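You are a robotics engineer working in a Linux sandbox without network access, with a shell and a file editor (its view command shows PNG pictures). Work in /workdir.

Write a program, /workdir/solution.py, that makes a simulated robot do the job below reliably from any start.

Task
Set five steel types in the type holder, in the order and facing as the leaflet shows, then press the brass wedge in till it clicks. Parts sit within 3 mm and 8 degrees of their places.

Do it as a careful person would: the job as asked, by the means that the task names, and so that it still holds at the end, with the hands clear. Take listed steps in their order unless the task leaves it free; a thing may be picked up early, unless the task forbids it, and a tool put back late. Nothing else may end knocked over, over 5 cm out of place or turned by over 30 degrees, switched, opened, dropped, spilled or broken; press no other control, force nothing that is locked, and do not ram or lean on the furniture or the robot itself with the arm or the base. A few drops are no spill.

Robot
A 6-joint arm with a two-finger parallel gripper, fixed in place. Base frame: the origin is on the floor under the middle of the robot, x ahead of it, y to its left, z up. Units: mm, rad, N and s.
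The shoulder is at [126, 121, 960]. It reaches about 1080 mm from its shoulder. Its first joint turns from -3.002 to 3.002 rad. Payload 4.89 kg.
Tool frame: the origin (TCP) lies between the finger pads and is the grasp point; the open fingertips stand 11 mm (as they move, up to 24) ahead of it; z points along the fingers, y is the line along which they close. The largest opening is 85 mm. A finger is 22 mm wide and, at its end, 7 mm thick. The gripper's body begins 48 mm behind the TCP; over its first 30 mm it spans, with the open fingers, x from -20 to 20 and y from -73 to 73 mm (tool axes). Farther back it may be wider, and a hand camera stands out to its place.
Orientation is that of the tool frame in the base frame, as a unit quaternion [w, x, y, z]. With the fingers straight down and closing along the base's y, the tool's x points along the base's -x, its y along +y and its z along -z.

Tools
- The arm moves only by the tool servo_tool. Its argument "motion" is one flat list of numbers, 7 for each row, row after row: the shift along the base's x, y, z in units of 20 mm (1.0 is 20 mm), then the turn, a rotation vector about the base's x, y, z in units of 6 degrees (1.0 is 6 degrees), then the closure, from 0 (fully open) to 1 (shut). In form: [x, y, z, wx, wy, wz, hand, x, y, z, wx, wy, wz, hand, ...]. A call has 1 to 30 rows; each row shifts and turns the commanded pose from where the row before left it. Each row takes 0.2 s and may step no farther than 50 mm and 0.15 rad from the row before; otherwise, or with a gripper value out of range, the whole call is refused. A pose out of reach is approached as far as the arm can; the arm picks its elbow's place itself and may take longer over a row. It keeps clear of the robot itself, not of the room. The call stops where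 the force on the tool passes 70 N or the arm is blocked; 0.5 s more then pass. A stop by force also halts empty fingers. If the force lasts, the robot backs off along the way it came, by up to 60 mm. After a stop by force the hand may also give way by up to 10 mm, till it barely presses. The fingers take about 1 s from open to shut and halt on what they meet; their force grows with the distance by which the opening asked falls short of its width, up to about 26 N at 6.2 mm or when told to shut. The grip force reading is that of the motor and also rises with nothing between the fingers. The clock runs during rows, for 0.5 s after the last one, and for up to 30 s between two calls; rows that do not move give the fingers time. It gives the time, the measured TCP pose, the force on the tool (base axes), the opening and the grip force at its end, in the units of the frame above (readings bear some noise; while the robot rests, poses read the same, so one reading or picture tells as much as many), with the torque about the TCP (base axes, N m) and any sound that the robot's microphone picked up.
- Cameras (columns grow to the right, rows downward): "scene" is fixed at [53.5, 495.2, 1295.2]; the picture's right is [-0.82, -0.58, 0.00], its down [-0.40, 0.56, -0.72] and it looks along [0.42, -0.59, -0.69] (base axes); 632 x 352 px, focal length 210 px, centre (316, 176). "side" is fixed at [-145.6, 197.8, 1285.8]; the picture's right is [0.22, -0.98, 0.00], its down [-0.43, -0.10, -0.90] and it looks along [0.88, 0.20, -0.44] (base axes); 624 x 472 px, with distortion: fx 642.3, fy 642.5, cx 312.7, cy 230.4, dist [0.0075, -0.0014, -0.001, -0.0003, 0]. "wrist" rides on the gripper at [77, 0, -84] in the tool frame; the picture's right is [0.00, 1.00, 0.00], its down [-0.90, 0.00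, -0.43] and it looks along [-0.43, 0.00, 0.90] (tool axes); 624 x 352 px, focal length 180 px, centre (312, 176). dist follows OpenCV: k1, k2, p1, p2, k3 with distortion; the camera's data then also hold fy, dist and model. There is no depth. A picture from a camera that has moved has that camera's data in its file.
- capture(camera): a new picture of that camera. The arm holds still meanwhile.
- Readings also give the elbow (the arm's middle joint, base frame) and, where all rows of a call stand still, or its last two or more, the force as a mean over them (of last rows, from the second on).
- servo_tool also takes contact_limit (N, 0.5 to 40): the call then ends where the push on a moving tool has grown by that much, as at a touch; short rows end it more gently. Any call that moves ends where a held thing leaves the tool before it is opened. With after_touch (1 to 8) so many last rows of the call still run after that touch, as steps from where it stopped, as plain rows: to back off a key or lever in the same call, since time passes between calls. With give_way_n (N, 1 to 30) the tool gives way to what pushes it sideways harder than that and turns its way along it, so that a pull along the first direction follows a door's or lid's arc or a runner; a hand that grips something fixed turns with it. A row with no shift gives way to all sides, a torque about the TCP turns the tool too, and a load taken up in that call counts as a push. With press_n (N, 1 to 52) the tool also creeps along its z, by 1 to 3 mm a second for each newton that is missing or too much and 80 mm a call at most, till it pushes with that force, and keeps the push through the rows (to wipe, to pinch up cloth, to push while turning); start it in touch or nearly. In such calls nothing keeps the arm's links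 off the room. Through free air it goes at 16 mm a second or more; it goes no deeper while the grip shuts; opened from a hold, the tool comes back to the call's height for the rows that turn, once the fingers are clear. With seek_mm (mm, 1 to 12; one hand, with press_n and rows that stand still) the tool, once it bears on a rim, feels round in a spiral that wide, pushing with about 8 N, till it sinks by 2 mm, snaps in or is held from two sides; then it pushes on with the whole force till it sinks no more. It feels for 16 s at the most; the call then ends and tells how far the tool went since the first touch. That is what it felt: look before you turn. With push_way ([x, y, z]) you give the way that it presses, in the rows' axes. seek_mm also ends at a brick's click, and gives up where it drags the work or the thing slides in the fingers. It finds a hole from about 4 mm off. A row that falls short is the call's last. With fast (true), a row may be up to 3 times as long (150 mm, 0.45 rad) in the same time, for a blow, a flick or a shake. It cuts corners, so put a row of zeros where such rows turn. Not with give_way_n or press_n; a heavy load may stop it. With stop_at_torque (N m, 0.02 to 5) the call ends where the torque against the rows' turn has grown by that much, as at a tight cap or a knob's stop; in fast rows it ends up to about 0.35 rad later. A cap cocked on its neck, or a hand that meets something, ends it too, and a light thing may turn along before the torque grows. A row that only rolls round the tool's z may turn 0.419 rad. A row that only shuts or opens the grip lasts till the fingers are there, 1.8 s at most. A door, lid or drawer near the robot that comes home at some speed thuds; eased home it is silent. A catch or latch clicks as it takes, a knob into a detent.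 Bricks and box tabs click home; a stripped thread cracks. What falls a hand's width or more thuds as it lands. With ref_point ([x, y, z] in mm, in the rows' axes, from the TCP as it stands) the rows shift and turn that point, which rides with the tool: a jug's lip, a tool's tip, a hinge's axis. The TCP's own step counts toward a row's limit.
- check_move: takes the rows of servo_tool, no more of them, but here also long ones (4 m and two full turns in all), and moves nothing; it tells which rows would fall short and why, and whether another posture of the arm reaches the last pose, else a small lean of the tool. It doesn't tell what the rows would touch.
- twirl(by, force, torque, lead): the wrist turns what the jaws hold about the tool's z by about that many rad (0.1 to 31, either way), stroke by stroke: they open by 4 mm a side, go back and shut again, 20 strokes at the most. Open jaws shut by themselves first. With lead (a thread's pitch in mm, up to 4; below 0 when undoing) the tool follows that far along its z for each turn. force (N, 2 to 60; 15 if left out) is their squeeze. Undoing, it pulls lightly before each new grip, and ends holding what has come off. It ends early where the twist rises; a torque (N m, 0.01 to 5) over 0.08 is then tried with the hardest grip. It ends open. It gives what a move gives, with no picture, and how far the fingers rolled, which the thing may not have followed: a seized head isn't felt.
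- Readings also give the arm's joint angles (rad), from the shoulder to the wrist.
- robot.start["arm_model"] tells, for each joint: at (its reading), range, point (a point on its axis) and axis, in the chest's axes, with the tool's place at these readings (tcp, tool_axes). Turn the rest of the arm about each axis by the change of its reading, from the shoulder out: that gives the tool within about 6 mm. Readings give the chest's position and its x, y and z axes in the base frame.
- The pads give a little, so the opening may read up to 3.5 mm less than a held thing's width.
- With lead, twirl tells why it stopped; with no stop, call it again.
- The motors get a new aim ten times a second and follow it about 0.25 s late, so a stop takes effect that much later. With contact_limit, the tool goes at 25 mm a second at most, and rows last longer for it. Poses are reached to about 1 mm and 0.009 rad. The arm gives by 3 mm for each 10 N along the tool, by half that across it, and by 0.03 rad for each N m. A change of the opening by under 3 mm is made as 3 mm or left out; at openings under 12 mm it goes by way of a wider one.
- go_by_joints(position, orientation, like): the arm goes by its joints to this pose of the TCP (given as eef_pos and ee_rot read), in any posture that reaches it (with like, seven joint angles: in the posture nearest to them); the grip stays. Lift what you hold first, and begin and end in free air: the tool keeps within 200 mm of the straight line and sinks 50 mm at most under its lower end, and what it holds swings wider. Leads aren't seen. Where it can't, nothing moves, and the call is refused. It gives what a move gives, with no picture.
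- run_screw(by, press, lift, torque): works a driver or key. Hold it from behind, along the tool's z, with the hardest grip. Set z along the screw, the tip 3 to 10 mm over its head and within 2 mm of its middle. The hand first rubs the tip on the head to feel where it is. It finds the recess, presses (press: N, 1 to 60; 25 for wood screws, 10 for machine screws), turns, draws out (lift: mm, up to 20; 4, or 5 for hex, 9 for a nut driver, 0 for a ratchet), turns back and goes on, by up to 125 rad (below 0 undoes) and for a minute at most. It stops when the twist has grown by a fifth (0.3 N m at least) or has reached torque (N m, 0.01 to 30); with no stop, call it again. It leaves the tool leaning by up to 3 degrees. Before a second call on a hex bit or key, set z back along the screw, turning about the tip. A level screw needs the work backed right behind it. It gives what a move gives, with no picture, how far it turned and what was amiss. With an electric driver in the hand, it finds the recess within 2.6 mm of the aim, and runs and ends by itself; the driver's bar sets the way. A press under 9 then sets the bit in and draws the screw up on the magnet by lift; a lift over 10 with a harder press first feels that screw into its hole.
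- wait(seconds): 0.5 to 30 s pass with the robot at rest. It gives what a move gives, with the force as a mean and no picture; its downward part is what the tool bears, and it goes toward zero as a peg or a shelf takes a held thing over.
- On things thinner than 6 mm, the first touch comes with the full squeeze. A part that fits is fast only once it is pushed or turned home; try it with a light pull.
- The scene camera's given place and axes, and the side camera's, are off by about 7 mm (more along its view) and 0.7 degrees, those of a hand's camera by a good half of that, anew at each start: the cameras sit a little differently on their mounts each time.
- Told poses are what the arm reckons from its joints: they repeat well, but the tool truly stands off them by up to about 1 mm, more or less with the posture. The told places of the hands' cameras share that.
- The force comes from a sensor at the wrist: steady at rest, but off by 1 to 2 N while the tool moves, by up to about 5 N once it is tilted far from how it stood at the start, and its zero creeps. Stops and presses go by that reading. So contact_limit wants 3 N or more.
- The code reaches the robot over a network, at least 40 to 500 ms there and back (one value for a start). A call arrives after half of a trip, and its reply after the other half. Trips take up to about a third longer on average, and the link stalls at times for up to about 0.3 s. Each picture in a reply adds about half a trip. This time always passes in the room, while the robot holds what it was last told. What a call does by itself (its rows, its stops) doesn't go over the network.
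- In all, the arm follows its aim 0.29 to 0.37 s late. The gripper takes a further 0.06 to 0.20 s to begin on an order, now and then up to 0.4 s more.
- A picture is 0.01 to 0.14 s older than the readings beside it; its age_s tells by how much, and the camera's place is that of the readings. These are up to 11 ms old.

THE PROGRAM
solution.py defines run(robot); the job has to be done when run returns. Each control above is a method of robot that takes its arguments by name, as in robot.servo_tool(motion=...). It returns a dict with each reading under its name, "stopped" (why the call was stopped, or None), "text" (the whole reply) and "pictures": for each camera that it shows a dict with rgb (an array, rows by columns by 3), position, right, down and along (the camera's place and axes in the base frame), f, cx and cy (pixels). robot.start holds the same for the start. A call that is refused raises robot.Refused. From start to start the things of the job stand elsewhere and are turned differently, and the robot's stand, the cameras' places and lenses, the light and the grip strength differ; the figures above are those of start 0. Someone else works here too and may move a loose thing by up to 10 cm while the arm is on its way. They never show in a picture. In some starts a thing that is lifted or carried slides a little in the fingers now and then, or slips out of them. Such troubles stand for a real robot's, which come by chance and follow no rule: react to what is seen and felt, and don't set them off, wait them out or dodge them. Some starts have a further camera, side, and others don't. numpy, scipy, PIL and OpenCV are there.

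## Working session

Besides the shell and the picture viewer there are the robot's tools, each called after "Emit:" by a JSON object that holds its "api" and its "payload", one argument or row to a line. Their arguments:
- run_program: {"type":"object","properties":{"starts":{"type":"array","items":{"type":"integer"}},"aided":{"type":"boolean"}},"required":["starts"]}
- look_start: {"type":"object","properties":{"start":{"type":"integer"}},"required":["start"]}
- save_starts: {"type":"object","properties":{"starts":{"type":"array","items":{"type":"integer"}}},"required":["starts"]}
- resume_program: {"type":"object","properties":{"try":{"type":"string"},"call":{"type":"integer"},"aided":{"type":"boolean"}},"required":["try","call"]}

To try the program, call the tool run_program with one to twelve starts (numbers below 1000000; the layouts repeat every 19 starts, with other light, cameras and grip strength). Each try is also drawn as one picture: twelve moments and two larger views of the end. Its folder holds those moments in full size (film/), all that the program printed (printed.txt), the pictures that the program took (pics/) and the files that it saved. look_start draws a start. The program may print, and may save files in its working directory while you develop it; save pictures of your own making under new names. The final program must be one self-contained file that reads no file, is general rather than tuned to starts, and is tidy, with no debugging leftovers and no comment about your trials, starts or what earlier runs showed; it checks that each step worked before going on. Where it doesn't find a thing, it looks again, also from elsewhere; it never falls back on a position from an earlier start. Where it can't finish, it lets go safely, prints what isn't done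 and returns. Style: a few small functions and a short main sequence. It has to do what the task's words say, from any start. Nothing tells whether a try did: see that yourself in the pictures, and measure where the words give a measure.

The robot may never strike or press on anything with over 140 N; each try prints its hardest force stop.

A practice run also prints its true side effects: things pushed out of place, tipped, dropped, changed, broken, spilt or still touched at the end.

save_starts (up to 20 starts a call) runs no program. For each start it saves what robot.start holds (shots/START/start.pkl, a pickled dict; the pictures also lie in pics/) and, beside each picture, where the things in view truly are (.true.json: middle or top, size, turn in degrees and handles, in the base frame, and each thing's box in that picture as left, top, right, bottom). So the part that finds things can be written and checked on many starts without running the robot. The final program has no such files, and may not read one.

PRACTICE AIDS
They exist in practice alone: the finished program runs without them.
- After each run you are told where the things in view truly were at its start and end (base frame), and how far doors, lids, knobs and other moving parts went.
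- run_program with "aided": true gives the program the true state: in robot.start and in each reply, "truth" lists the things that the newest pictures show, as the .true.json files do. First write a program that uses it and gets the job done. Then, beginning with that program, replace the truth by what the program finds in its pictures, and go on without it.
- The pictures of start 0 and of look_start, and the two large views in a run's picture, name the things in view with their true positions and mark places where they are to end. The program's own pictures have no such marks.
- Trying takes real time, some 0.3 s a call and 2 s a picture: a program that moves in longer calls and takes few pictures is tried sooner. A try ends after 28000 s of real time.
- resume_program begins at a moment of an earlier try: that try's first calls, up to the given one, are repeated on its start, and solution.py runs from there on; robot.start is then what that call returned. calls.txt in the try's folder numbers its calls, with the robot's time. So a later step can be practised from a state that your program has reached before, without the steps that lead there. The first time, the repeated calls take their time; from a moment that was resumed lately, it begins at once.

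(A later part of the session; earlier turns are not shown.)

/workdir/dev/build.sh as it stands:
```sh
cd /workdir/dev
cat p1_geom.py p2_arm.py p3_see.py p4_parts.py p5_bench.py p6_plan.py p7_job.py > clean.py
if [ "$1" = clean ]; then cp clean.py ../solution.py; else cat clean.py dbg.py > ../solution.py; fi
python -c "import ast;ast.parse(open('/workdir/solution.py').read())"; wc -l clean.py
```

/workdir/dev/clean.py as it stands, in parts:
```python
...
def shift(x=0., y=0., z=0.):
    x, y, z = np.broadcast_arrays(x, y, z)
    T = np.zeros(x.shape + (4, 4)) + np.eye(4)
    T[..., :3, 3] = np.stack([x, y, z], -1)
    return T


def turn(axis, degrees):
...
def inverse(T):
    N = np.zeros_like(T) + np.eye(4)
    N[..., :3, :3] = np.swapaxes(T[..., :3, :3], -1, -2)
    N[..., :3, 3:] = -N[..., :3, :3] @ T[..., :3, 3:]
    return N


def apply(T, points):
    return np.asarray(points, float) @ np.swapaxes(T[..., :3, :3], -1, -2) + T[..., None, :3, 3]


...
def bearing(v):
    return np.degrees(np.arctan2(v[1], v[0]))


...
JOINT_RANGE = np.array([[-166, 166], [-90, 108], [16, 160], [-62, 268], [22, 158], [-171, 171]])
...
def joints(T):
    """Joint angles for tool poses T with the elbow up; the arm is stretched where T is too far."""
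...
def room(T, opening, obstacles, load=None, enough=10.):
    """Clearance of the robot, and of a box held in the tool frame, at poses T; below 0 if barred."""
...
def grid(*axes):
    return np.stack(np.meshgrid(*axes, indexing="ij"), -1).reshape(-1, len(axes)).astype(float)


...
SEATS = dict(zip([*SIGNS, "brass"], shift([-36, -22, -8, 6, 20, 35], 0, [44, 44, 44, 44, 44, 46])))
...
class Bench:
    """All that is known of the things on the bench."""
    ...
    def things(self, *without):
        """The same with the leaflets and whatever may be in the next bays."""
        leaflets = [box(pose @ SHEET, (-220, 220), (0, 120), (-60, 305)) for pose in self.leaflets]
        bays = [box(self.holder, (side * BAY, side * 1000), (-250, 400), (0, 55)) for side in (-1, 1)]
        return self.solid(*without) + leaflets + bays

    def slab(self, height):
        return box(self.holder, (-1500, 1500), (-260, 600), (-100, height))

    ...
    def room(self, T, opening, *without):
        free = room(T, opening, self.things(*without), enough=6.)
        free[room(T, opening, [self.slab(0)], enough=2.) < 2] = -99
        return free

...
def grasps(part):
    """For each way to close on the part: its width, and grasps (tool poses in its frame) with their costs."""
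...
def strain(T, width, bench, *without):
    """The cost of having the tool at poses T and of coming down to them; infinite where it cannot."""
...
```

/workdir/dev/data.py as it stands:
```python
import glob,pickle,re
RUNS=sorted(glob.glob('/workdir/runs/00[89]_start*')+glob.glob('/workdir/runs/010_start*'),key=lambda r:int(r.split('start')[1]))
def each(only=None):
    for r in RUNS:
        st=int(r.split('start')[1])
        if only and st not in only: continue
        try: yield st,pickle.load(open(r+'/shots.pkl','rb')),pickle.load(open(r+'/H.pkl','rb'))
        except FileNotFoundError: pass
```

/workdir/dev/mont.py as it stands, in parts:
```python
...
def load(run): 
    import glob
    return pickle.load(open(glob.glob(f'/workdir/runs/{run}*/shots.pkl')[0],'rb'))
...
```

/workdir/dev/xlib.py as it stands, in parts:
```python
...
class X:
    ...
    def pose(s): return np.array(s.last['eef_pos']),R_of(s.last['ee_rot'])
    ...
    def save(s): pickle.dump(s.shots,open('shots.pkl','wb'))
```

```bash
cd /workdir && cat dev/p7_job.py dev/dbg.py dev/t11.py
```

```text
# ---------------------------------------------------------------- looking

SURVEY = [(0, 0, 0, 30, 170), (-150, 0, 0, 25, 290), (150, 0, 0, 25, 290), (0, -110, 90, 25, 290), (0, 0, 90, 40, 190),
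          (-90, 110, 90, 25, 290), (130, 110, 90, 25, 290), (-150, 0, 180, 25, 290), (100, 0, 180, 25, 270),
          (0, 0, -90, 35, 200), (-60, 110, -90, 10, 280), (0, -110, -90, 30, 290)]


def photo(arm):
    return View(arm.robot.capture(camera="wrist")["pictures"]["wrist"], arm.pose)


def viewpoints(target, heading, slope, distance):
    """Tool poses whose camera sees the target, those nearest to the wanted view first."""
    yaw, pitch, roll, ray = grid(heading + np.arange(-180, 180, 20), range(-40, 41, 10), (-20, 0, 20), (-25, -14)).T
    T = turn("z", yaw) @ turn("y", -pitch) @ turn("x", roll) @ DOWN
    sight = (T @ CAMERA @ turn("x", -ray))[:, :3, 2]
    T[:, :3, 3] = target - distance * sight - (T @ CAMERA)[:, :3, 3]
    wanted = (turn("z", heading) @ turn("y", -slope) @ DOWN)[:3, 2]
    cost = np.degrees(np.arccos(np.clip(sight @ wanted, -1, 1)))
    cost += .15 * np.hypot(pitch, roll) + .1 * np.abs(yaw - heading) + .5 * (ray + 25)
    return T[np.argsort(cost)]


def look(arm, bench, target, heading, slope, distance):
    """A list with one view of the target, about along this heading and this far off the vertical; empty if none is free."""
    obstacles = bench.shunned()
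    poses = viewpoints(target, heading, slope, distance)
    for pose in poses[room(poses, arm.opening, obstacles) > 8][:8]:
        if arm.route(pose, obstacles):
            arm.go(pose, obstacles)
            return [photo(arm)]
    return []


def confirm_holder(arm, pose):
    """Looks at a blue plate from above. Returns the bench around it if it is the type holder's."""
    for distance in (350, 310):
        views = look(arm, Bench(pose), pose[:3, 3], bearing(pose[:, 3]), 15, distance)
        plates = [p for view in views for p in spot_plates(view, pose[2, 3]) if np.linalg.norm((p[2] - pose)[:3, 3]) < 170]
        if not plates:
            return None
        aspect, size, pose = plates[0]
        pose = shift(*(views[0].eye - pose[:3, 3]) * (1 - 1 / size) * (1.9 < aspect < 2.7)) @ pose
    if not 1.9 < aspect < 2.7:
        return None
    bench = Bench(pose)
    for side in (90, -90):
        views += look(arm, bench, apply(pose, [(0, 1.2 * side, 0)])[0], bearing(pose[:, 0]) + side, 30, 380)
    return bench if bench.orient(views) > .35 else None


def find_holder(arm):
    """Sweeps round, high over the bench, till the holder is found."""
    start, tried = arm.pose, []
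    floor = [box(np.eye(4), (-3000, 3000), (-3000, 3000), (0, min(start[2, 3], 1045) - 30))]
    for pitch, swung in itertools.product((35, 15), (0, 45, -45, -90, 90, -135, 135)):
        pose = turn("z", bearing(start[:, 3]) + swung) @ shift(540, 0, 1090) @ turn("y", -pitch) @ DOWN
        if not arm.route(pose, floor):
            continue
        arm.go(pose, floor)
        for aspect, _, plate in spot_plates(photo(arm), 750):
            if aspect > 1.45:
                bench = confirm_holder(arm, plate)
                if bench:
                    return bench
                arm.follow(line(arm.aim, shift(z=max(1090 - arm.aim[2, 3], 1)) @ arm.aim, 30))
    raise Trouble("the type holder was not found")


def overview(arm, bench, turned=0):
    arm.grip(85)
    bench.views = [view for x, y, heading, slope, distance in SURVEY for view in look(
        arm, bench, apply(bench.holder, [(x, y, 0)])[0], bearing(bench.holder[:, 0]) + heading + turned, slope, distance)]


def find_parts(bench, parts):
    for part in parts:
        part.pose = None
    for part in parts:
        score, pose = part.search(bench.views, bench.spots(4), bench.ground, bench.solid(part))[0]
        part.pose = pose if score > .06 else None


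def survey(arm, bench):
    """Measures the holder, the camera's mount, the blocks, the leaflet and the parts."""
    overview(arm, bench)
    met = bench.calibrate(bench.views)
    if met < .25 or bench.orient(bench.views) < .35:
        raise Trouble("the holder could not be measured")
    bench.fit_blocks(bench.views)
    find_parts(bench, bench.parts)


def close_views(arm, bench, part):
    """Three near views of the part from different sides, those with the least in the way."""
    target, points = part.pose[:3, 3] + 8 * UP, apply(part.pose, part.shape.points)
    headings = bearing(target) + np.arange(-180, 180, 30)
    eyes = target - 135 * (turn("z", headings) @ turn("y", -35) @ DOWN)[:, :3, 2]
    merit = np.array([unhidden(eye, points, bench.solid(part)).mean() for eye in eyes]) - np.abs(np.arange(-6, 6)) / 25
    views = []
    for _ in range(3):
        heading = headings[np.argmax(merit)]
        merit[np.cos(np.radians(headings - heading)) > .8] -= 2
        views += look(arm, bench, target, heading, 35, 135)
    return views


def inspect(arm, bench, part):
    """Measures the part from near by, with its facing if it stands. Returns whether it was there."""
    arm.grip(85)
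    views = close_views(arm, bench, part)
    spots = apply(part.pose, [(0, 0, 12)]) + grid(np.arange(-24, 25, 3), np.arange(-24, 25, 3), [0])
    score, pose = part.search(views, spots, bench.ground, bench.solid(part), 2)[0]
    if score < .1:
        return False
    part.pose = pose
    if part.is_type and pose[2, 2] > .99:
        match = part.sign_match(pose, views)
        part.pose = pose @ turn("z", 90 * np.argmax(match))
        return match.max() > .75
    return True


def locate(arm, bench, part):
    """Looks for the part where it was last seen, then all over the bay."""
    for turned in (0, 35, -35, None):
        if part.pose is not None and inspect(arm, bench, part):
            return
        if turned is not None:
            overview(arm, bench, turned)
            find_parts(bench, [p for p in bench.parts if not p.seated])
    raise Trouble(f"the {part.name} part was not found")


# ---------------------------------------------------------------- handling

def rise(arm, bench, *boxes):
    return arm.follow(line(arm.aim, lifted(arm.aim, bench, *boxes), 15))


def pick(arm, bench, move):
    """Grips the part and lifts it."""
    part, at = move.part, move.part.pose @ move.grasp
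    arm.go(lifted(at, bench), bench.shunned())
    arm.last = photo(arm)
    arm.grip(move.width + SLACK)
    if arm.follow(line(arm.aim, at, 8), rest=3, contact_limit=5):
        raise Mishap("the fingers met something on the way down")
    held = inverse(move.grasp)
    arm.grip(0)
    if not move.width - 4 < arm.width < move.width + 2:
        raise Mishap("the fingers missed the part")
    part.pose = None
    if rise(arm, bench, box(held, (-7, 7), (-11, 11), (-26, 26))):
        raise Mishap("the part was lost on lifting it")
    return held


def lower(arm, bench, held, goal):
    """Carries the held part over the goal and down till it touches. Returns how far above the goal that was."""
    load = box(held, (-7, 7), (-11, 11), (-26, 26))
    at = goal @ inverse(held)
    arm.go(lifted(at, bench, load), bench.shunned(), load)
    arm.last = photo(arm)
    arm.follow(line(arm.aim, shift(z=5) @ at, 6)[:-1].tolist() * 0 + list(line(arm.aim, shift(z=-6) @ at, 4)), contact_limit=6)
    return arm.pose[2, 3] - at[2, 3]


def release(arm, bench, width):
    arm.grip(width + SLACK)
    rise(arm, bench)


def carry_out(arm, bench, move):
    part = move.part
    held = pick(arm, bench, move)
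    goal = move.goal
    if move.seating and part.is_type:
        goal = goal @ shift(ENTRY)
    short = lower(arm, bench, held, goal)
    print('short', round(short, 1), arm.reply['text'][:120])
    if move.seating and part.is_type:
        arm.follow([shift(z=1.5) @ arm.aim])
        arm.follow(line(arm.aim, shift(*-(ENTRY + 4) * bench.holder[:3, 0]) @ arm.aim, 1), contact_limit=4)
    part.pose = arm.pose @ held if move.seating else goal
    release(arm, bench, move.width)
    part.seated = move.seating


def seat(arm, bench, part):
    for _ in range(8):
        try:
            locate(arm, bench, part)
            move = plan(bench, part)
            if move is None:
                raise Trouble(f"the {part.name} part cannot be gripped")
            carry_out(arm, bench, move)
        except Mishap as mishap:
            print(mishap, arm.reply['text'][:200])
            release(arm, bench, arm.width)
        if part.seated:
            return
    raise Trouble(f"the {part.name} part could not be set")


def press_wedge(arm, bench, wedge):
    arm.grip(0)
    top = wedge.pose @ shift(1.5, 0, 26)
    poses = np.array([top @ turn("z", yaw) @ turn("x", lean) @ DOWN @ shift(z=-fingertip(0))
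                      for lean in (0, 8, -8, 16, -16) for yaw in (90, -90)])
    at = poses[bench.room(shift(z=5) @ poses, 0, wedge) > 1][0]
    arm.go(shift(z=25) @ at, bench.shunned())
    arm.follow(line(arm.aim, shift(z=-12) @ at, 2), contact_limit=5)
    for _ in range(12):
        print('press', apply(inverse(bench.holder), [arm.pose[:3, 3]]).round(1), arm.force, arm.reply['text'][-200:])
        if arm.force[2] > 45:
            break
        arm.follow([shift(z=-1.5) @ arm.aim], rest=2)
    rise(arm, bench)


def run(robot):
    arm = Arm(robot)
    bench = find_holder(arm)
    survey(arm, bench)
    for part in bench.parts:
        seat(arm, bench, part)
    press_wedge(arm, bench, bench.parts[-1])
    arm.grip(85)
    for heading in (90, -90, 0):
        look(arm, bench, apply(bench.holder, [(0, 0, 55)])[0], bearing(bench.holder[:, 0]) + heading, 35, 140)


# ======== dev wrapper
import pickle, time, traceback
np.set_printoptions(precision=1, suppress=True, linewidth=170)
_G = dict(truth={}, log=[], bench=None, n=0)
_NAME = lambda n: 'brass wedge' if n == 'brass' else n + ' steel type'
class _Robot:
    def __init__(s, r): s.r = r; s.start = r.start; s.Refused = r.Refused
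    def capture(s, **k):
        r = s.r.capture(**k); _G['n'] += 1; _G['pic'] = r['pictures']['wrist']
        for t in r.get('truth') or []:
            if t['name'] in map(_NAME, SEATS) or t['name'] in ('wedge block',):
                o = _G['truth'].get(t['name'])
                if o and np.linalg.norm(np.subtract(o['centre'], t['centre'])) > 1.8 and _G.get('held') != t['name']:
                    print('  TRUTH moved', t['name'], _rel(o['centre']), '->', _rel(t['centre']), t['yaw'], t['tilt'], 'pic', _G['n'])
                _G['truth'][t['name']] = t
        return r
    def servo_tool(s, **k):
        r = s.r.servo_tool(**k); _G['t'] = r['time']
        extra = {a: b for a, b in r.items() if a not in s.start and a not in ('mean force', 'truth', 'stopped', 'text') and b}
        if extra or (r['stopped'] and 'as much as was asked' not in r['stopped']): print('  REPLY', r['time'], r['stopped'], extra)
        return r
def _rel(c):
    return apply(inverse(_G['bench'].holder), [c])[0] if _G['bench'] else c
def _err(p):
    t = _G['truth'].get(_NAME(p.name))
    if p.pose is None or not t: return f'{p.name} ?'
    return f"{p.name} e{np.linalg.norm(p.pose[:3,3]-t['centre']):.1f}"
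def _wrap(name, after):
    f = globals()[name]
    def g(*a, **k):
        t = time.process_time(); r = f(*a, **k); after(r, time.process_time() - t, *a); return r
    globals()[name] = g
def _photo(r, dt, arm):
    _G['log'].append(dict(n=_G['n'], tool=arm.pose, opening=arm.opening, width=arm.width, mount=View.mount, truth=dict(_G['truth']), held=_G.get('held'), grasp=_G.get('grasp'),
        stack=[f.name for f in traceback.extract_stack() if f.name not in ('g', '_photo')][-5:], holder=_G['bench'] and _G['bench'].holder))
_wrap('photo', _photo)
def _fh(b, dt, arm): _G['bench'] = b; print('holder', b.holder[:3, 3], round(bearing(b.holder[:, 0]), 1), 'pics', _G['n'], 't', _G['t'])
_wrap('find_holder', _fh)
_wrap('survey', lambda r, dt, arm, b: print('survey', len(b.views), b.holder[:3, 3], round(bearing(b.holder[:, 0]), 1), 'mount', difference(np.eye(4), inverse(CAMERA) @ View.mount), f'cpu {dt:.0f}'))
_wrap('find_parts', lambda r, dt, b, ps: print('  found', *map(_err, ps)))
_S = Part.search
def _search(s, *a):
    r = _S(s, *a); s.score = r[0][0]; return r
Part.search = _search
def _insp(r, dt, arm, b, p):
    t = _G['truth'].get(_NAME(p.name)); y = ''
    if t and p.pose is not None and p.pose[2, 2] > .99: y = f"yaw err {(bearing(p.pose[:,0])-t['yaw']+180)%360-180:.0f}"
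    print('  inspect', r, _err(p), f'score {p.score:.2f}', y, _rel(p.pose[:3, 3]), 'pic', _G['n'])
_wrap('inspect', _insp)
def _plan(m, dt, b, p, *a):
    if m is None: return print('  plan None', p.name)
    tl = lambda T: round(np.degrees(np.arccos(np.clip(-T[2, 2], -1, 1))))
    print(f'  plan {p.name} seat={m.seating} cost {m.cost:.1f} w{m.width} tilt {tl(p.pose@m.grasp)}/{tl(m.goal@m.grasp)} tip', apply(m.grasp, [(0, 0, fingertip(m.width))])[0], 'goal', _rel(m.goal[:3, 3]), f'cpu {dt:.0f}')
    _G['grasp'] = m.grasp
_wrap('plan', _plan)
_pick = pick
def pick(arm, bench, move):
    r = _pick(arm, bench, move); _G['held'] = _NAME(move.part.name); return r
_lower = lower
def lower(arm, bench, held, goal, *a, **k):
    r = _lower(arm, bench, held, goal, *a, **k); L = _G['log'][-1]; t = L['truth'].get(_G['held'])
    if t: print('  in hand err', apply(inverse(L['tool'] @ held), [t['centre']])[0], 'tilt', t['tilt'], 'yaw', t['yaw'], 'w', arm.width, 'pic', _G['n'])
    return r
def _rl(r, dt, *a):
    _G['truth'].pop(_G.get('held'), None); _G['held'] = None
_wrap('release', _rl)
_run = run
def run(robot):
    try: _run(_Robot(robot))
    except Exception: traceback.print_exc(); print(traceback.format_exc()[-900:])
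    print('END t', _G.get('t'), 'pics', _G['n'], 'cpu', round(time.process_time()), *[f"\n  {n.split()[0]} {_rel(t['centre'])} {t['yaw']} {t['tilt']}" for n, t in _G['truth'].items() if n != 'wedge block'])
    pickle.dump(_G['log'], open('log.pkl', 'wb'))
exec(open('clean.py').read())
import pickle,time,sys
from data import each
np.set_printoptions(precision=1,suppress=True,linewidth=170)
cal=pickle.load(open('cal.pkl','rb')); LF=pickle.load(open('LF.pkl','rb'))
try: saved=pickle.load(open('benches.pkl','rb'))
except FileNotFoundError: saved={}
tl = lambda T: round(np.degrees(np.arccos(np.clip(-T[2, 2], -1, 1))))
for st,S,H in each([int(a) for a in sys.argv[1:]]):
    V=[View(s,s['pose']) for s in S[1:]]; H,View.mount=cal[st]; b=Bench(H); b.views=V[:7]; b.leaflets=[LF[st]]+[H@shift(x,175) for x in(-475,-900,520)]
    if st not in saved:
        b.fit_blocks(V[:7])
        for p in b.parts:
            C=[v for v,s in zip(V,S[1:]) if s['tag'].startswith(p.name)]; s=[s for s in S if s['tag'].startswith(p.name)][0]; t=[t for t in s['truth'] if t['name']==s['tag']][0]
            p.pose=p.search(C+V[:7],t['centre']+grid(*[np.arange(-24,25,3)]*2,[0]),b.ground,b.solid(p),2)[0][1]
            if p.is_type and p.pose[2,2]>.99: p.pose=p.pose@turn('z',90*np.argmax(p.sign_match(p.pose,C)))
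        saved[st]=b.blocks,[p.pose for p in b.parts]; pickle.dump(saved,open('benches.pkl','wb'))
    b.blocks=saved[st][0]
    for p,P in zip(b.parts,saved[st][1]): p.pose=P
    out=f'{st}:'; t0=time.time()
    for p in b.parts:
        for k in range(4):
            m=plan(b,p)
            if m is None: out+=f' {p.name} NONE'; p.pose=H@SEATS[p.name]; break
            if not(m.seating and m.cost<-.5): out+=f' {p.name}[{"S" if m.seating else "m"} {m.cost:.1f} w{m.width} {tl(p.pose@m.grasp)}/{tl(m.goal@m.grasp)} {apply(m.grasp,[(0,0,fingertip(m.width))])[0].round()}]'
            p.pose=m.goal
            if m.seating: break
    print(out,round(time.time()-t0),flush=True)
```

```bash
cd /workdir && sh dev/build.sh && ls runs | tail -5
```

```text
996 clean.py
009_start5
009_start7
009_start777777
009_start8
009_start9
```

Emit:
{"api": "run_program", "payload": {
  "starts": [5],
  "aided": true
}}

```text
start 5: the program ran to its end; ended at 372 s after 177 calls; force stops 0; side effects: none; picture: runs/010_start5/film.png
truly, at the start (base frame, mm): white steel type middle [573.0, 233.0, 764.0], turned -64.0 degrees; blue steel type middle [654.0, 497.0, 764.0], turned 6.0 degrees; green steel type middle [541.0, 505.0, 764.0], turned -112.0 degrees; yellow steel type middle [776.0, 287.0, 764.0], turned 44.0 degrees; red steel type middle [442.0, 545.0, 764.0], turned -135.0 degrees; brass wedge middle [604.0, 538.0, 747.0], turned 15.0 degrees; leaflet middle [215.0, 677.0, 873.0], turned 0.0 degrees; brass cage middle [105.0, 448.0, 749.0], turned 10.0 degrees; bearing roller middle [329.0, 413.0, 756.0], turned 0.0 degrees; black end plate middle [335.0, 493.0, 744.0], turned 180.0 degrees; bearing roller middle [329.0, 373.0, 756.0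], turned 0.0 degrees; bearing roller middle [371.0, 413.0, 756.0], turned 0.0 degrees; roller block middle [350.0, 373.0, 746.0], turned 0.0 degrees; flanged inner race middle [100.0, 348.0, 758.0], turned 0.0 degrees; bearing roller middle [371.0, 373.0, 756.0], turned 0.0 degrees; bearing roller middle [329.0, 333.0, 756.0], turned 0.0 degrees
truly, at the end (base frame, mm): white steel type middle [644.0, 403.0, 784.0], turned 0.0 degrees; blue steel type middle [658.0, 403.0, 784.0], turned 0.0 degrees; green steel type middle [672.0, 403.0, 784.0], turned 0.0 degrees; yellow steel type middle [686.0, 403.0, 784.0], turned 0.0 degrees; red steel type middle [700.0, 403.0, 784.0], turned 0.0 degrees; brass wedge middle [716.0, 403.0, 786.0], turned -180.0 degrees; wedge block middle [730.0, 508.0, 752.0], turned 0.0 degrees; type block middle [835.0, 423.0, 751.0], turned 0.0 degrees; orange steel type middle [857.0, 399.0, 770.0], turned 0.0 degrees; pink steel type middle [857.0, 447.0, 770.0], turned -90.0 degrees; type block middle [525.0, 423.0, 751.0], turned 0.0 degrees; purple steel type middle [503.0, 447.0, 770.0], turned 0.0 degrees; leaflet middle [753.0, 678.0, 873.0], turned 1.0 degrees; bearing roller middle [371.0, 413.0, 756.0], turned 0.0 degrees; bearing roller middle [371.0, 373.0, 756.0], turned 0.0 degrees; bearing roller middle [371.0, 333.0, 756.0], turned 0.0 degrees
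e tool's z of: [4.189, -1.745]
chest position: [-0.4, -0.2, 960.3]
chest axes: [[1.0, 0.0, 0.0005], [0.0, 1.0, 0.0003], [-0.0005, -0.0003, 1.0]]
heard: snap
  REPLY 349.5 None {"joints allow a turn about the tool's z of": [4.189, -1.745]}
press [[36.4  0.2 95.5]] [-4.7 -2.8 18.7] bow: [343.1, 120.0, 1253.9]
joints allow a turn about the tool's z of: [4.189, -1.745]
chest position: [-0.5, -0.3, 960.3]
chest axes: [[1.0, 0.0, 0.0005], [0.0, 1.0, 0.0003], [-0.0005, -0.0003, 1.0]]
  REPLY 350.8 None {"joints allow a turn about the tool's z of": [4.189, -1.745]}
press [[36.4  0.2 95.5]] [-5.7 -3.2 22.4] bow: [343.1, 120.0, 1253.9]
joints allow a turn about the tool's z of: [4.189, -1.745]
chest position: [-0.7, -0.3, 960.1]
chest axes: [[1.0, 0.0, 0.0006], [0.0, 1.0, 0.0004], [-0.0006, -0.0004, 1.0]]
  REPLY 352.1 None {"joints allow a turn about the tool's z of": [4.189, -1.745]}
press [[36.4  0.2 95.5]] [-6.2 -3.4 24.4] bow: [343.1, 120.0, 1253.9]
joints allow a turn about the tool's z of: [4.189, -1.745]
chest position: [-0.7, -0.3, 960.1]
chest axes: [[1.0, 0.0, 0.0007], [0.0, 1.0, 0.0004], [-0.0007, -0.0004, 1.0]]
  REPLY 353.4 None {"joints allow a turn about the tool's z of": [4.189, -1.745]}
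press [[36.4  0.2 95.5]] [-7.3 -3.9 28.3] bow: [343.0, 120.1, 1252.9]
joints allow a turn about the tool's z of: [4.189, -1.745]
chest position: [-0.8, -0.4, 960.1]
chest axes: [[1.0, 0.0, 0.0008], [0.0, 1.0, 0.0004], [-0.0008, -0.0004, 1.0]]
  REPLY 354.7 None {"joints allow a turn about the tool's z of": [4.189, -1.745]}
press [[36.5  0.2 95.5]] [-7.8 -4.1 30.2] bow: [343.0, 120.1, 1252.9]
joints allow a turn about the tool's z of: [4.189, -1.745]
chest position: [-0.9, -0.4, 960.1]
chest axes: [[1.0, 0.0, 0.0009], [0.0, 1.0, 0.0005], [-0.0009, -0.0005, 1.0]]
  REPLY 356.0 None {"joints allow a turn about the tool's z of": [4.189, -1.745]}
  REPLY 357.3 None {"joints allow a turn about the tool's z of": [4.189, -1.745]}
  REPLY 359.4 None {"joints allow a turn about the tool's z of": [4.189, -1.745]}
  REPLY 361.6 None {"joints allow a turn about the tool's z of": [4.189, -1.745]}
  REPLY 368.0 None {"joints allow a turn about the tool's z of": [0.873, -5.061]}
  REPLY 371.9 None {"joints allow a turn about the tool's z of": [2.618, -3.316]}
END t 371.9 pics 50 cpu 38 
  white [-36.1   0.1  43.4] 0.0 0 
  blue [-22.1   0.1  43.4] 0.0 0 
  green [-8.1  0.1 43.4] 0.0 0 
  yellow [ 5.9  0.1 43.4] 0.0 0 
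  red [19.9  0.  43.4] 0.0 0 
  brass [35.9  0.  45.4] -180.0 0
```

```bash
cd /workdir && grep -v "REPLY.*joints allow a turn about the tool's z of\": \[[^]]*\]}$" runs/010_start5/printed.txt | grep -v "^chest\|^joints allow\|^elbow\|^joint angles" | cut -c1-220
```

```text
holder [680.  405.8 734.8] 0.5 pics 5 t 18.7
  found white e0.6 blue e0.7 green e0.8 yellow e1.0 red e1.1 brass e0.6
survey 12 [680.1 402.9 740.6] 0.1 mount [-1.6  1.2 -3.9  0.1  0.  -0.2] cpu 19
  inspect True white e0.8 score 0.28 yaw err 1 [-106.7 -169.7   24. ] pic 20
  plan white seat=True cost -2.4 w14 tilt 0/0 tip [-0.  0.  3.] goal [-36.   0.  44.] cpu 2
  REPLY 112.9 stopped in row 17: the force on the tool changed by as much as was asked; the commanded pose now lies on the row's line, as far along as the tool got {"joints allow a turn about the tool's z of": [5.76, -0.
  in hand err [ 0.3 -0.4 -0.7] tilt 1 yaw 0.0 w 14.1 pic 22
short 0.2 time: 112.9
eef_pos: [647.2, 402.6, 812.0]
ee_rot: [-0.002, 1.0, -0.001, 0.0]
contact_force: [0.2, -0.2, 0.5]
wrist_torq
  REPLY 116.1 stopped in row 8: the force on the tool changed by as much as was asked; the commanded pose now lies on the row's line, as far along as the tool got {"joints allow a turn about the tool's z of": [5.76, -0.1
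  inspect True blue e0.6 score 0.24 yaw err -0 [-26.2  94.1  24. ] pic 25
  plan blue seat=True cost -0.9 w14 tilt 0/0 tip [6. 0. 3.] goal [-22.   0.  44.] cpu 2
  REPLY 154.2 stopped in row 18: the force on the tool changed by as much as was asked; the commanded pose now lies on the row's line, as far along as the tool got {"joints allow a turn about the tool's z of": [5.76, -0.
  in hand err [ 0.3 -0.6 -0.1] tilt 0 yaw 0.0 w 14.1 pic 27
short -0.2 time: 154.2
eef_pos: [668.0, 403.3, 811.6]
ee_rot: [-0.001, 1.0, 0.002, -0.002]
contact_force: [0.0, 0.0, 1.0]
wrist_tor
  REPLY 157.6 stopped in row 9: the force on the tool changed by as much as was asked; the commanded pose now lies on the row's line, as far along as the tool got {"joints allow a turn about the tool's z of": [5.76, -0.1
  inspect True green e0.9 score 0.29 yaw err 1 [-138.7  102.9   24. ] pic 30
  plan green seat=True cost -0.8 w14 tilt 0/0 tip [6. 0. 1.] goal [-8.  0. 44.] cpu 2
  REPLY 196.8 stopped in row 18: the force on the tool changed by as much as was asked; the commanded pose now lies on the row's line, as far along as the tool got {"joints allow a turn about the tool's z of": [5.76, -0.
  in hand err [-0.1 -0.4  0.4] tilt 0 yaw -1.0 w 14.1 pic 32
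short -0.5 time: 196.8
eef_pos: [682.3, 403.1, 809.3]
ee_rot: [-0.001, 1.0, -0.002, -0.002]
contact_force: [-0.1, 0.1, 1.7]
wrist_t
  REPLY 200.3 stopped in row 9: the force on the tool changed by as much as was asked; the commanded pose now lies on the row's line, as far along as the tool got {"joints allow a turn about the tool's z of": [5.76, -0.1
  inspect True yellow e0.8 score 0.22 yaw err -1 [  96.2 -115.7   24. ] pic 35
  plan yellow seat=True cost -0.9 w14 tilt 0/0 tip [6. 0. 3.] goal [ 6.  0. 44.] cpu 2
  REPLY 238.5 stopped in row 18: the force on the tool changed by as much as was asked; the commanded pose now lies on the row's line, as far along as the tool got {"joints allow a turn about the tool's z of": [2.618, -3
  in hand err [-0.7 -0.2 -0.8] tilt 0 yaw 0.0 w 14.1 pic 37
short -0.1 time: 238.5
eef_pos: [696.1, 403.1, 811.7]
ee_rot: [0.002, -0.001, 1.0, 0.0]
contact_force: [-0.1, -0.7, 0.4]
wrist_torq
  REPLY 241.7 stopped in row 8: the force on the tool changed by as much as was asked; the commanded pose now lies on the row's line, as far along as the tool got {"joints allow a turn about the tool's z of": [2.618, -3.
  inspect True red e0.8 score 0.19 yaw err 0 [-238.4  142.2   24. ] pic 40
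  plan red seat=True cost -0.6 w14 tilt 0/0 tip [9. 0. 3.] goal [20.  0. 44.] cpu 1
  REPLY 279.6 stopped in row 18: the force on the tool changed by as much as was asked; the commanded pose now lies on the row's line, as far along as the tool got {"joints allow a turn about the tool's z of": [5.76, -0.
  in hand err [-0.2 -0.1  0.4] tilt 0 yaw 0.0 w 14.1 pic 42
short -1.0 time: 279.6
eef_pos: [712.9, 403.2, 810.8]
ee_rot: [0.001, 1.0, 0.0, 0.001]
contact_force: [-0.3, -0.3, 0.3]
wrist_torqu
  REPLY 282.9 stopped in row 9: the force on the tool changed by as much as was asked; the commanded pose now lies on the row's line, as far along as the tool got {"joints allow a turn about the tool's z of": [5.76, -0.1
  inspect True brass e0.8 score 0.30  [-75.3 135.6   6.7] pic 45
  plan brass seat=True cost 3.3 w22 tilt 40/50 tip [-2.7  0.   7.9] goal [35. -0. 46.] cpu 1
  REPLY 327.7 stopped in row 17: the force on the tool changed by as much as was asked; the commanded pose now lies on the row's line, as far along as the tool got {"joints allow a turn about the tool's z of": [2.618, -3
  in hand err [ 1.1 -0.6 -0.9] tilt 0 yaw -180.0 w 22.1 pic 47
short 1.1 time: 327.7
eef_pos: [693.9, 403.0, 811.0]
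ee_rot: [0.427, -0.003, 0.904, -0.001]
contact_force: [-1.2, 1.6, 2.8]
wrist_
  REPLY 340.4 stopped in row 16: the force on the tool changed by as much as was asked; the commanded pose now lies on the row's line, as far along as the tool got {"joints allow a turn about the tool's z of": [4.189, -1
press [[36.5  0.5 96.6]] [-0.4 -0.4  1.4] [1.0, 0.0, 0.0], [0.0, 1.0, 0.0], [0.0, 0.0, 1.0]]
stopped in row 16: the force on the tool changed by as much as was asked; the commanded pose now lies on the row's line, as far along as the tool got
press [[36.5  0.5 96.5]] [-0.4 -0.4  3.1] 194]
press [[36.7  0.5 96.4]] [-0.7 -0.7  6.8] bow: [341.9, 120.1, 1254.2]
press [[36.7  0.6 96.4]] [-1.4 -0.9  9. ] bow: [343.1, 120.2, 1254.0]
press [[36.6  0.3 96.3]] [-1.1 -0.1 12.4] bow: [342.2, 120.0, 1254.0]
press [[36.9  0.5 96.3]] [-2.4 -1.  14.6] bow: [343.1, 120.0, 1253.9]
  REPLY 348.2 None {"joints allow a turn about the tool's z of": [4.189, -1.745], 'heard': 'snap'}
press [[36.3  0.2 95.5]] [-4.  -2.1 16.5]  120.0, 1253.9]
heard: snap
press [[36.4  0.2 95.5]] [-4.7 -2.8 18.7] bow: [343.1, 120.0, 1253.9]
press [[36.4  0.2 95.5]] [-5.7 -3.2 22.4] bow: [343.1, 120.0, 1253.9]
press [[36.4  0.2 95.5]] [-6.2 -3.4 24.4] bow: [343.1, 120.0, 1253.9]
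press [[36.4  0.2 95.5]] [-7.3 -3.9 28.3] bow: [343.0, 120.1, 1252.9]
press [[36.5  0.2 95.5]] [-7.8 -4.1 30.2] bow: [343.0, 120.1, 1252.9]
END t 371.9 pics 50 cpu 38 
  white [-36.1   0.1  43.4] 0.0 0 
  blue [-22.1   0.1  43.4] 0.0 0 
  green [-8.1  0.1 43.4] 0.0 0 
  yellow [ 5.9  0.1 43.4] 0.0 0 
  red [19.9  0.  43.4] 0.0 0 
  brass [35.9  0.  45.4] -180.0 0
```

View /workdir/runs/010_start5/film.png

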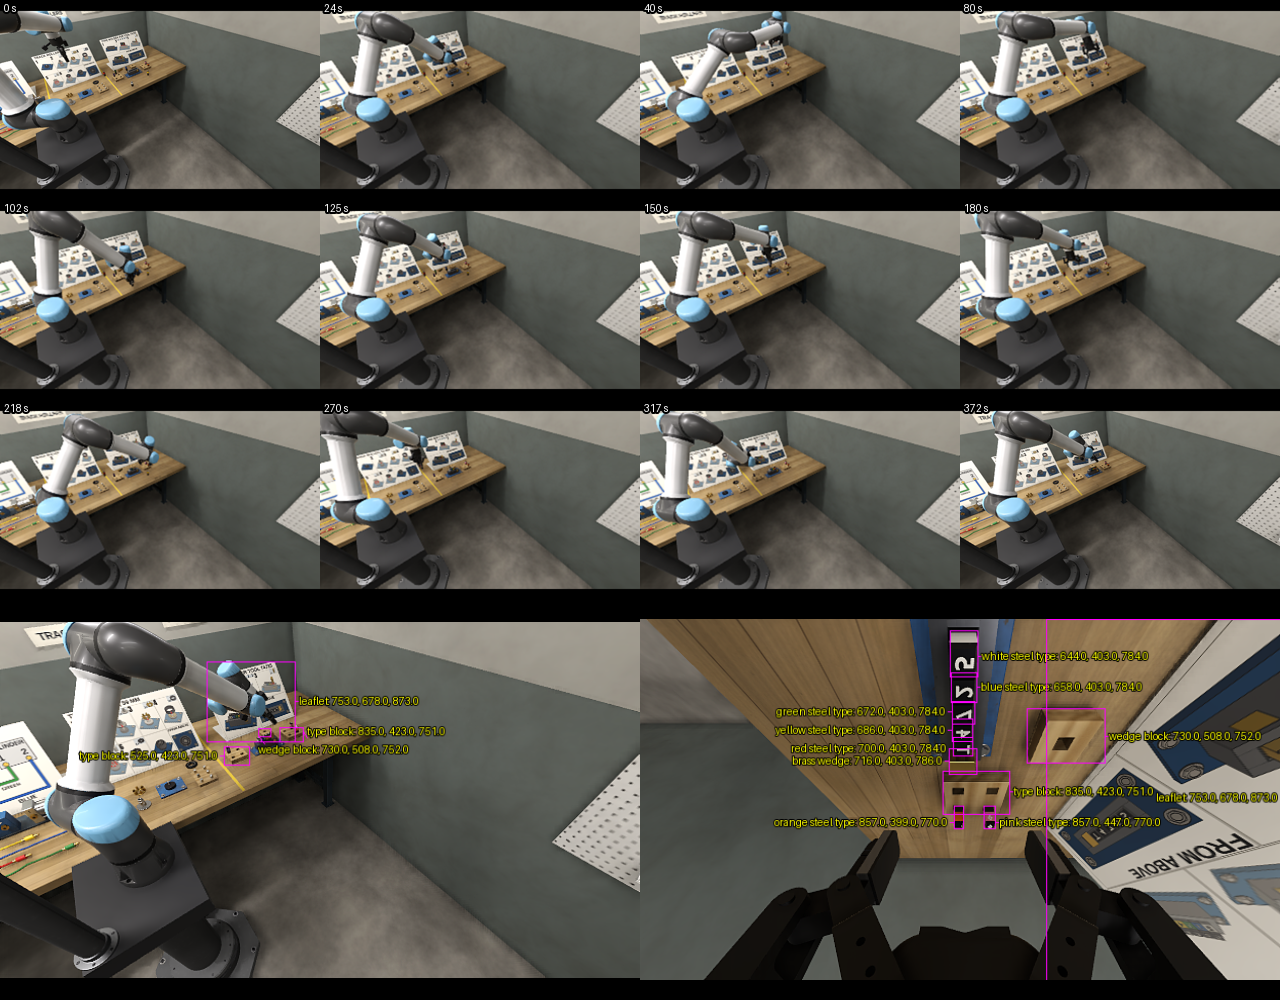

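```bash
cd /workdir && ls runs/010_start5/pics | tail -8; python - <<'E'
from PIL import Image
import glob
f=sorted(glob.glob('/workdir/runs/010_start5/pics/*wrist.png'))
print(len(f))
a=Image.open(f[-3]).crop((160,0,470,200)).resize((930,600),Image.LANCZOS)
b=Image.open(f[-2]).crop((160,0,470,200)).resize((930,600),Image.LANCZOS)
m=Image.new('RGB',(930,1200)); m.paste(a,(0,0)); m.paste(b,(0,600)); m.save('/tmp/a.png')
E
ls /workdir /workdir/*.png 2>/dev/null | head -40
```

```text
183_wrist.json
183_wrist.png
207_wrist.json
207_wrist.png
209_wrist.json
209_wrist.png
211_wrist.json
211_wrist.png
51
/workdir:
dev
pics
runs
shots
solution.py
start0
v
```

View /tmp/a.png

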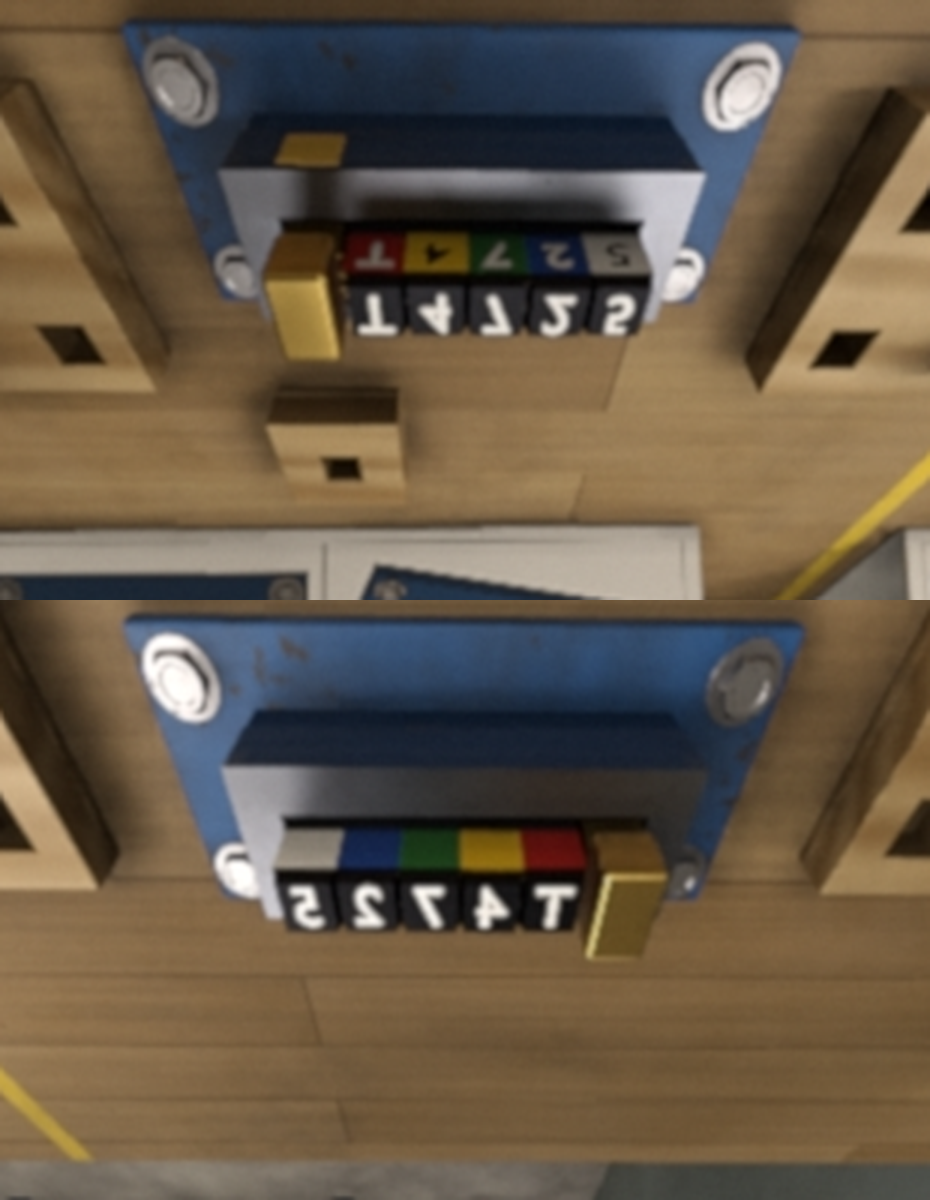

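```bash
cd /workdir && ls v | head -80 | tr '\n' ' '; ls pics | head
```

```text
scene_0.png scene_12.png scene_18.png scene_6.png side_0.png side_12.png side_18.png side_6.png wrist_0.png wrist_12.png wrist_18.png wrist_6.png z.png z2.png z3.png 
```

```bash
cd /workdir && python - <<'E'
from PIL import Image
import glob,pickle,numpy as np,cv2
exec(open('dev/clean.py').read())
L=pickle.load(open('runs/010_start5/log.pkl','rb'))
f=sorted(glob.glob('/workdir/runs/010_start5/pics/*wrist.png'))[1:]
import json
# rectify the leaflet from the survey pictures
H=L[-1]['holder']; M=L[-1]['mount']
foot=shift(753,678-0,873)
best=None
for l,fn in zip(L,f):
    j=json.load(open(fn[:-3]+'json')); 
    P=shift(753,678,873)@turn('z',1)@turn('x',-27)
    pts=apply(P,grid(np.arange(-220,220,.5),[0],np.arange(155,-155,-.5)))
    p=apply(inverse(l['tool']@M),pts); uv=np.array([j['cx'],j['cy']])-.5+j['f']*p[:,:2]/np.maximum(p[:,2:],1e-3)
    ok=(uv[:,0]>0)&(uv[:,0]<623)&(uv[:,1]>0)&(uv[:,1]<230)&(p[:,2]>0)
    s=(ok/np.maximum(p[:,2],150)).sum()
    if best is None or s>best[0]: best=(s,fn,uv,ok.mean())
print(best[1],best[3])
im=np.array(Image.open(best[1]).convert('RGB'))
uv=np.float32(best[2]).reshape(880,620,2).transpose(1,0,2)
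Image.fromarray(cv2.remap(im,np.ascontiguousarray(uv),None,cv2.INTER_CUBIC)).save('/tmp/a.png')
E
```

```text
/workdir/runs/010_start5/pics/009_wrist.png 0.7399578445747801
```

View /tmp/a.png

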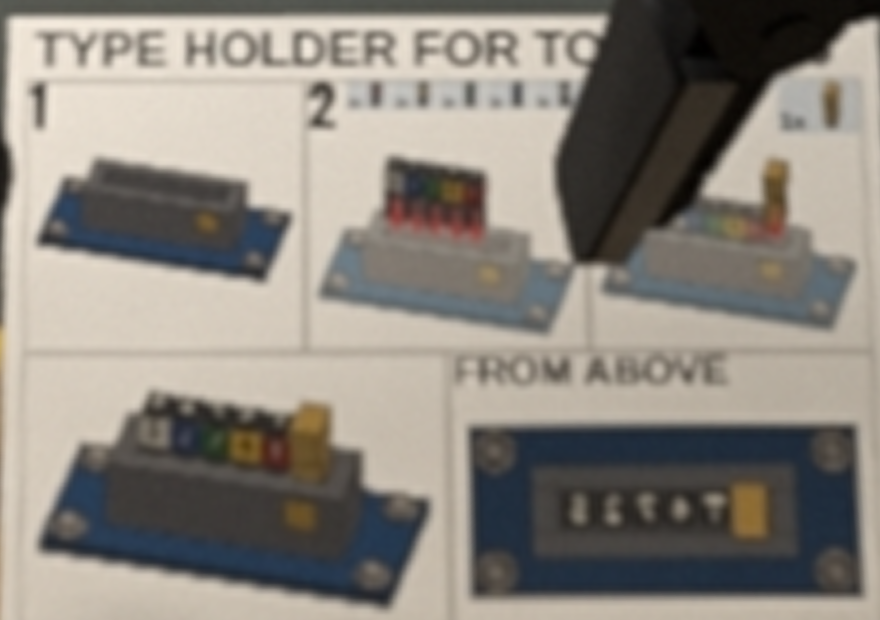

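```bash
cd /workdir/dev && cat > t12.py <<'E'
exec(open('clean.py').read())
import pickle,sys
np.set_printoptions(precision=1,suppress=True,linewidth=170)
cal=pickle.load(open('cal.pkl','rb')); LF=pickle.load(open('LF.pkl','rb')); saved=pickle.load(open('benches.pkl','rb'))
st=int(sys.argv[1]); H=cal[st][0]; b=Bench(H); b.leaflets=[LF[st]]+[H@shift(x,175) for x in(-475,-900,520)]; b.blocks=saved[st][0]
for p,P in zip(b.parts,saved[st][1]): p.pose=P
w=b.parts[-1]; print(H[:3,3]); print(inverse(H)@w.pose); print((inverse(H)@LF[st])[:3,3],bearing((inverse(H)@LF[st])[:,0]))
for p in b.parts[:-1]: p.pose=H@SEATS[p.name]
for width,G,c in grasps(w):
    T=w.pose@G; q=joints(T); lim=(q>JOINT_RANGE[:,0])&(q<JOINT_RANGE[:,1])
    print(width,len(G),'joints ok',lim.mean(0),lim.all(1).sum(),'table',(room(T,width,[b.slab(0)],enough=2.)>=2).sum(), 'both',(b.room(T,width,w)>1.4).sum(),(b.room(T,width+12,w)>1.4).sum(), np.isfinite(strain(T,width,b,w)).sum())
    ok=room(T,width,[b.slab(0)],enough=2.)>=2
    if ok.any():
      for i,o in enumerate(b.things(w)):
        r=room(T[ok],width+12,[o])
        if (r<1.4).any(): print('   ',i,apply(inverse(H),[o[0][:3,3]])[0],o[1],(r<1.4).sum(),r.max())
E
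python t12.py 9
```

```text
[680.3 403.4 740. ]
[[  0.    1.    0.  218.1]
 [ -0.    0.   -1.  106.1]
 [ -1.    0.    0.    6.7]
 [  0.    0.    0.    1. ]]
[ 21.2 206.6   0. ] 13.056571809353152
22 3046 joints ok [1.  1.  0.3 1.  1.  1. ] 854 table 41 both 0 0 0
    11 [154.8  20.1  10.6] [42.  44.  10.7] 7 10.0
    15 [176.8  -3.9  30. ] [ 7.  7. 24.] 13 10.0
    16 [176.8  44.1  30. ] [ 7.  7. 24.] 41 0.8564606809618809
    37 [637.5  75.   27.5] [362.5 325.   27.5] 41 -6.15967181884738
52 2258 joints ok [1.  1.  0.4 1.  1.  1. ] 822 table 4 both 2 4 0
    16 [176.8  44.1  30. ] [ 7.  7. 24.] 2 2.3416798718226453
```

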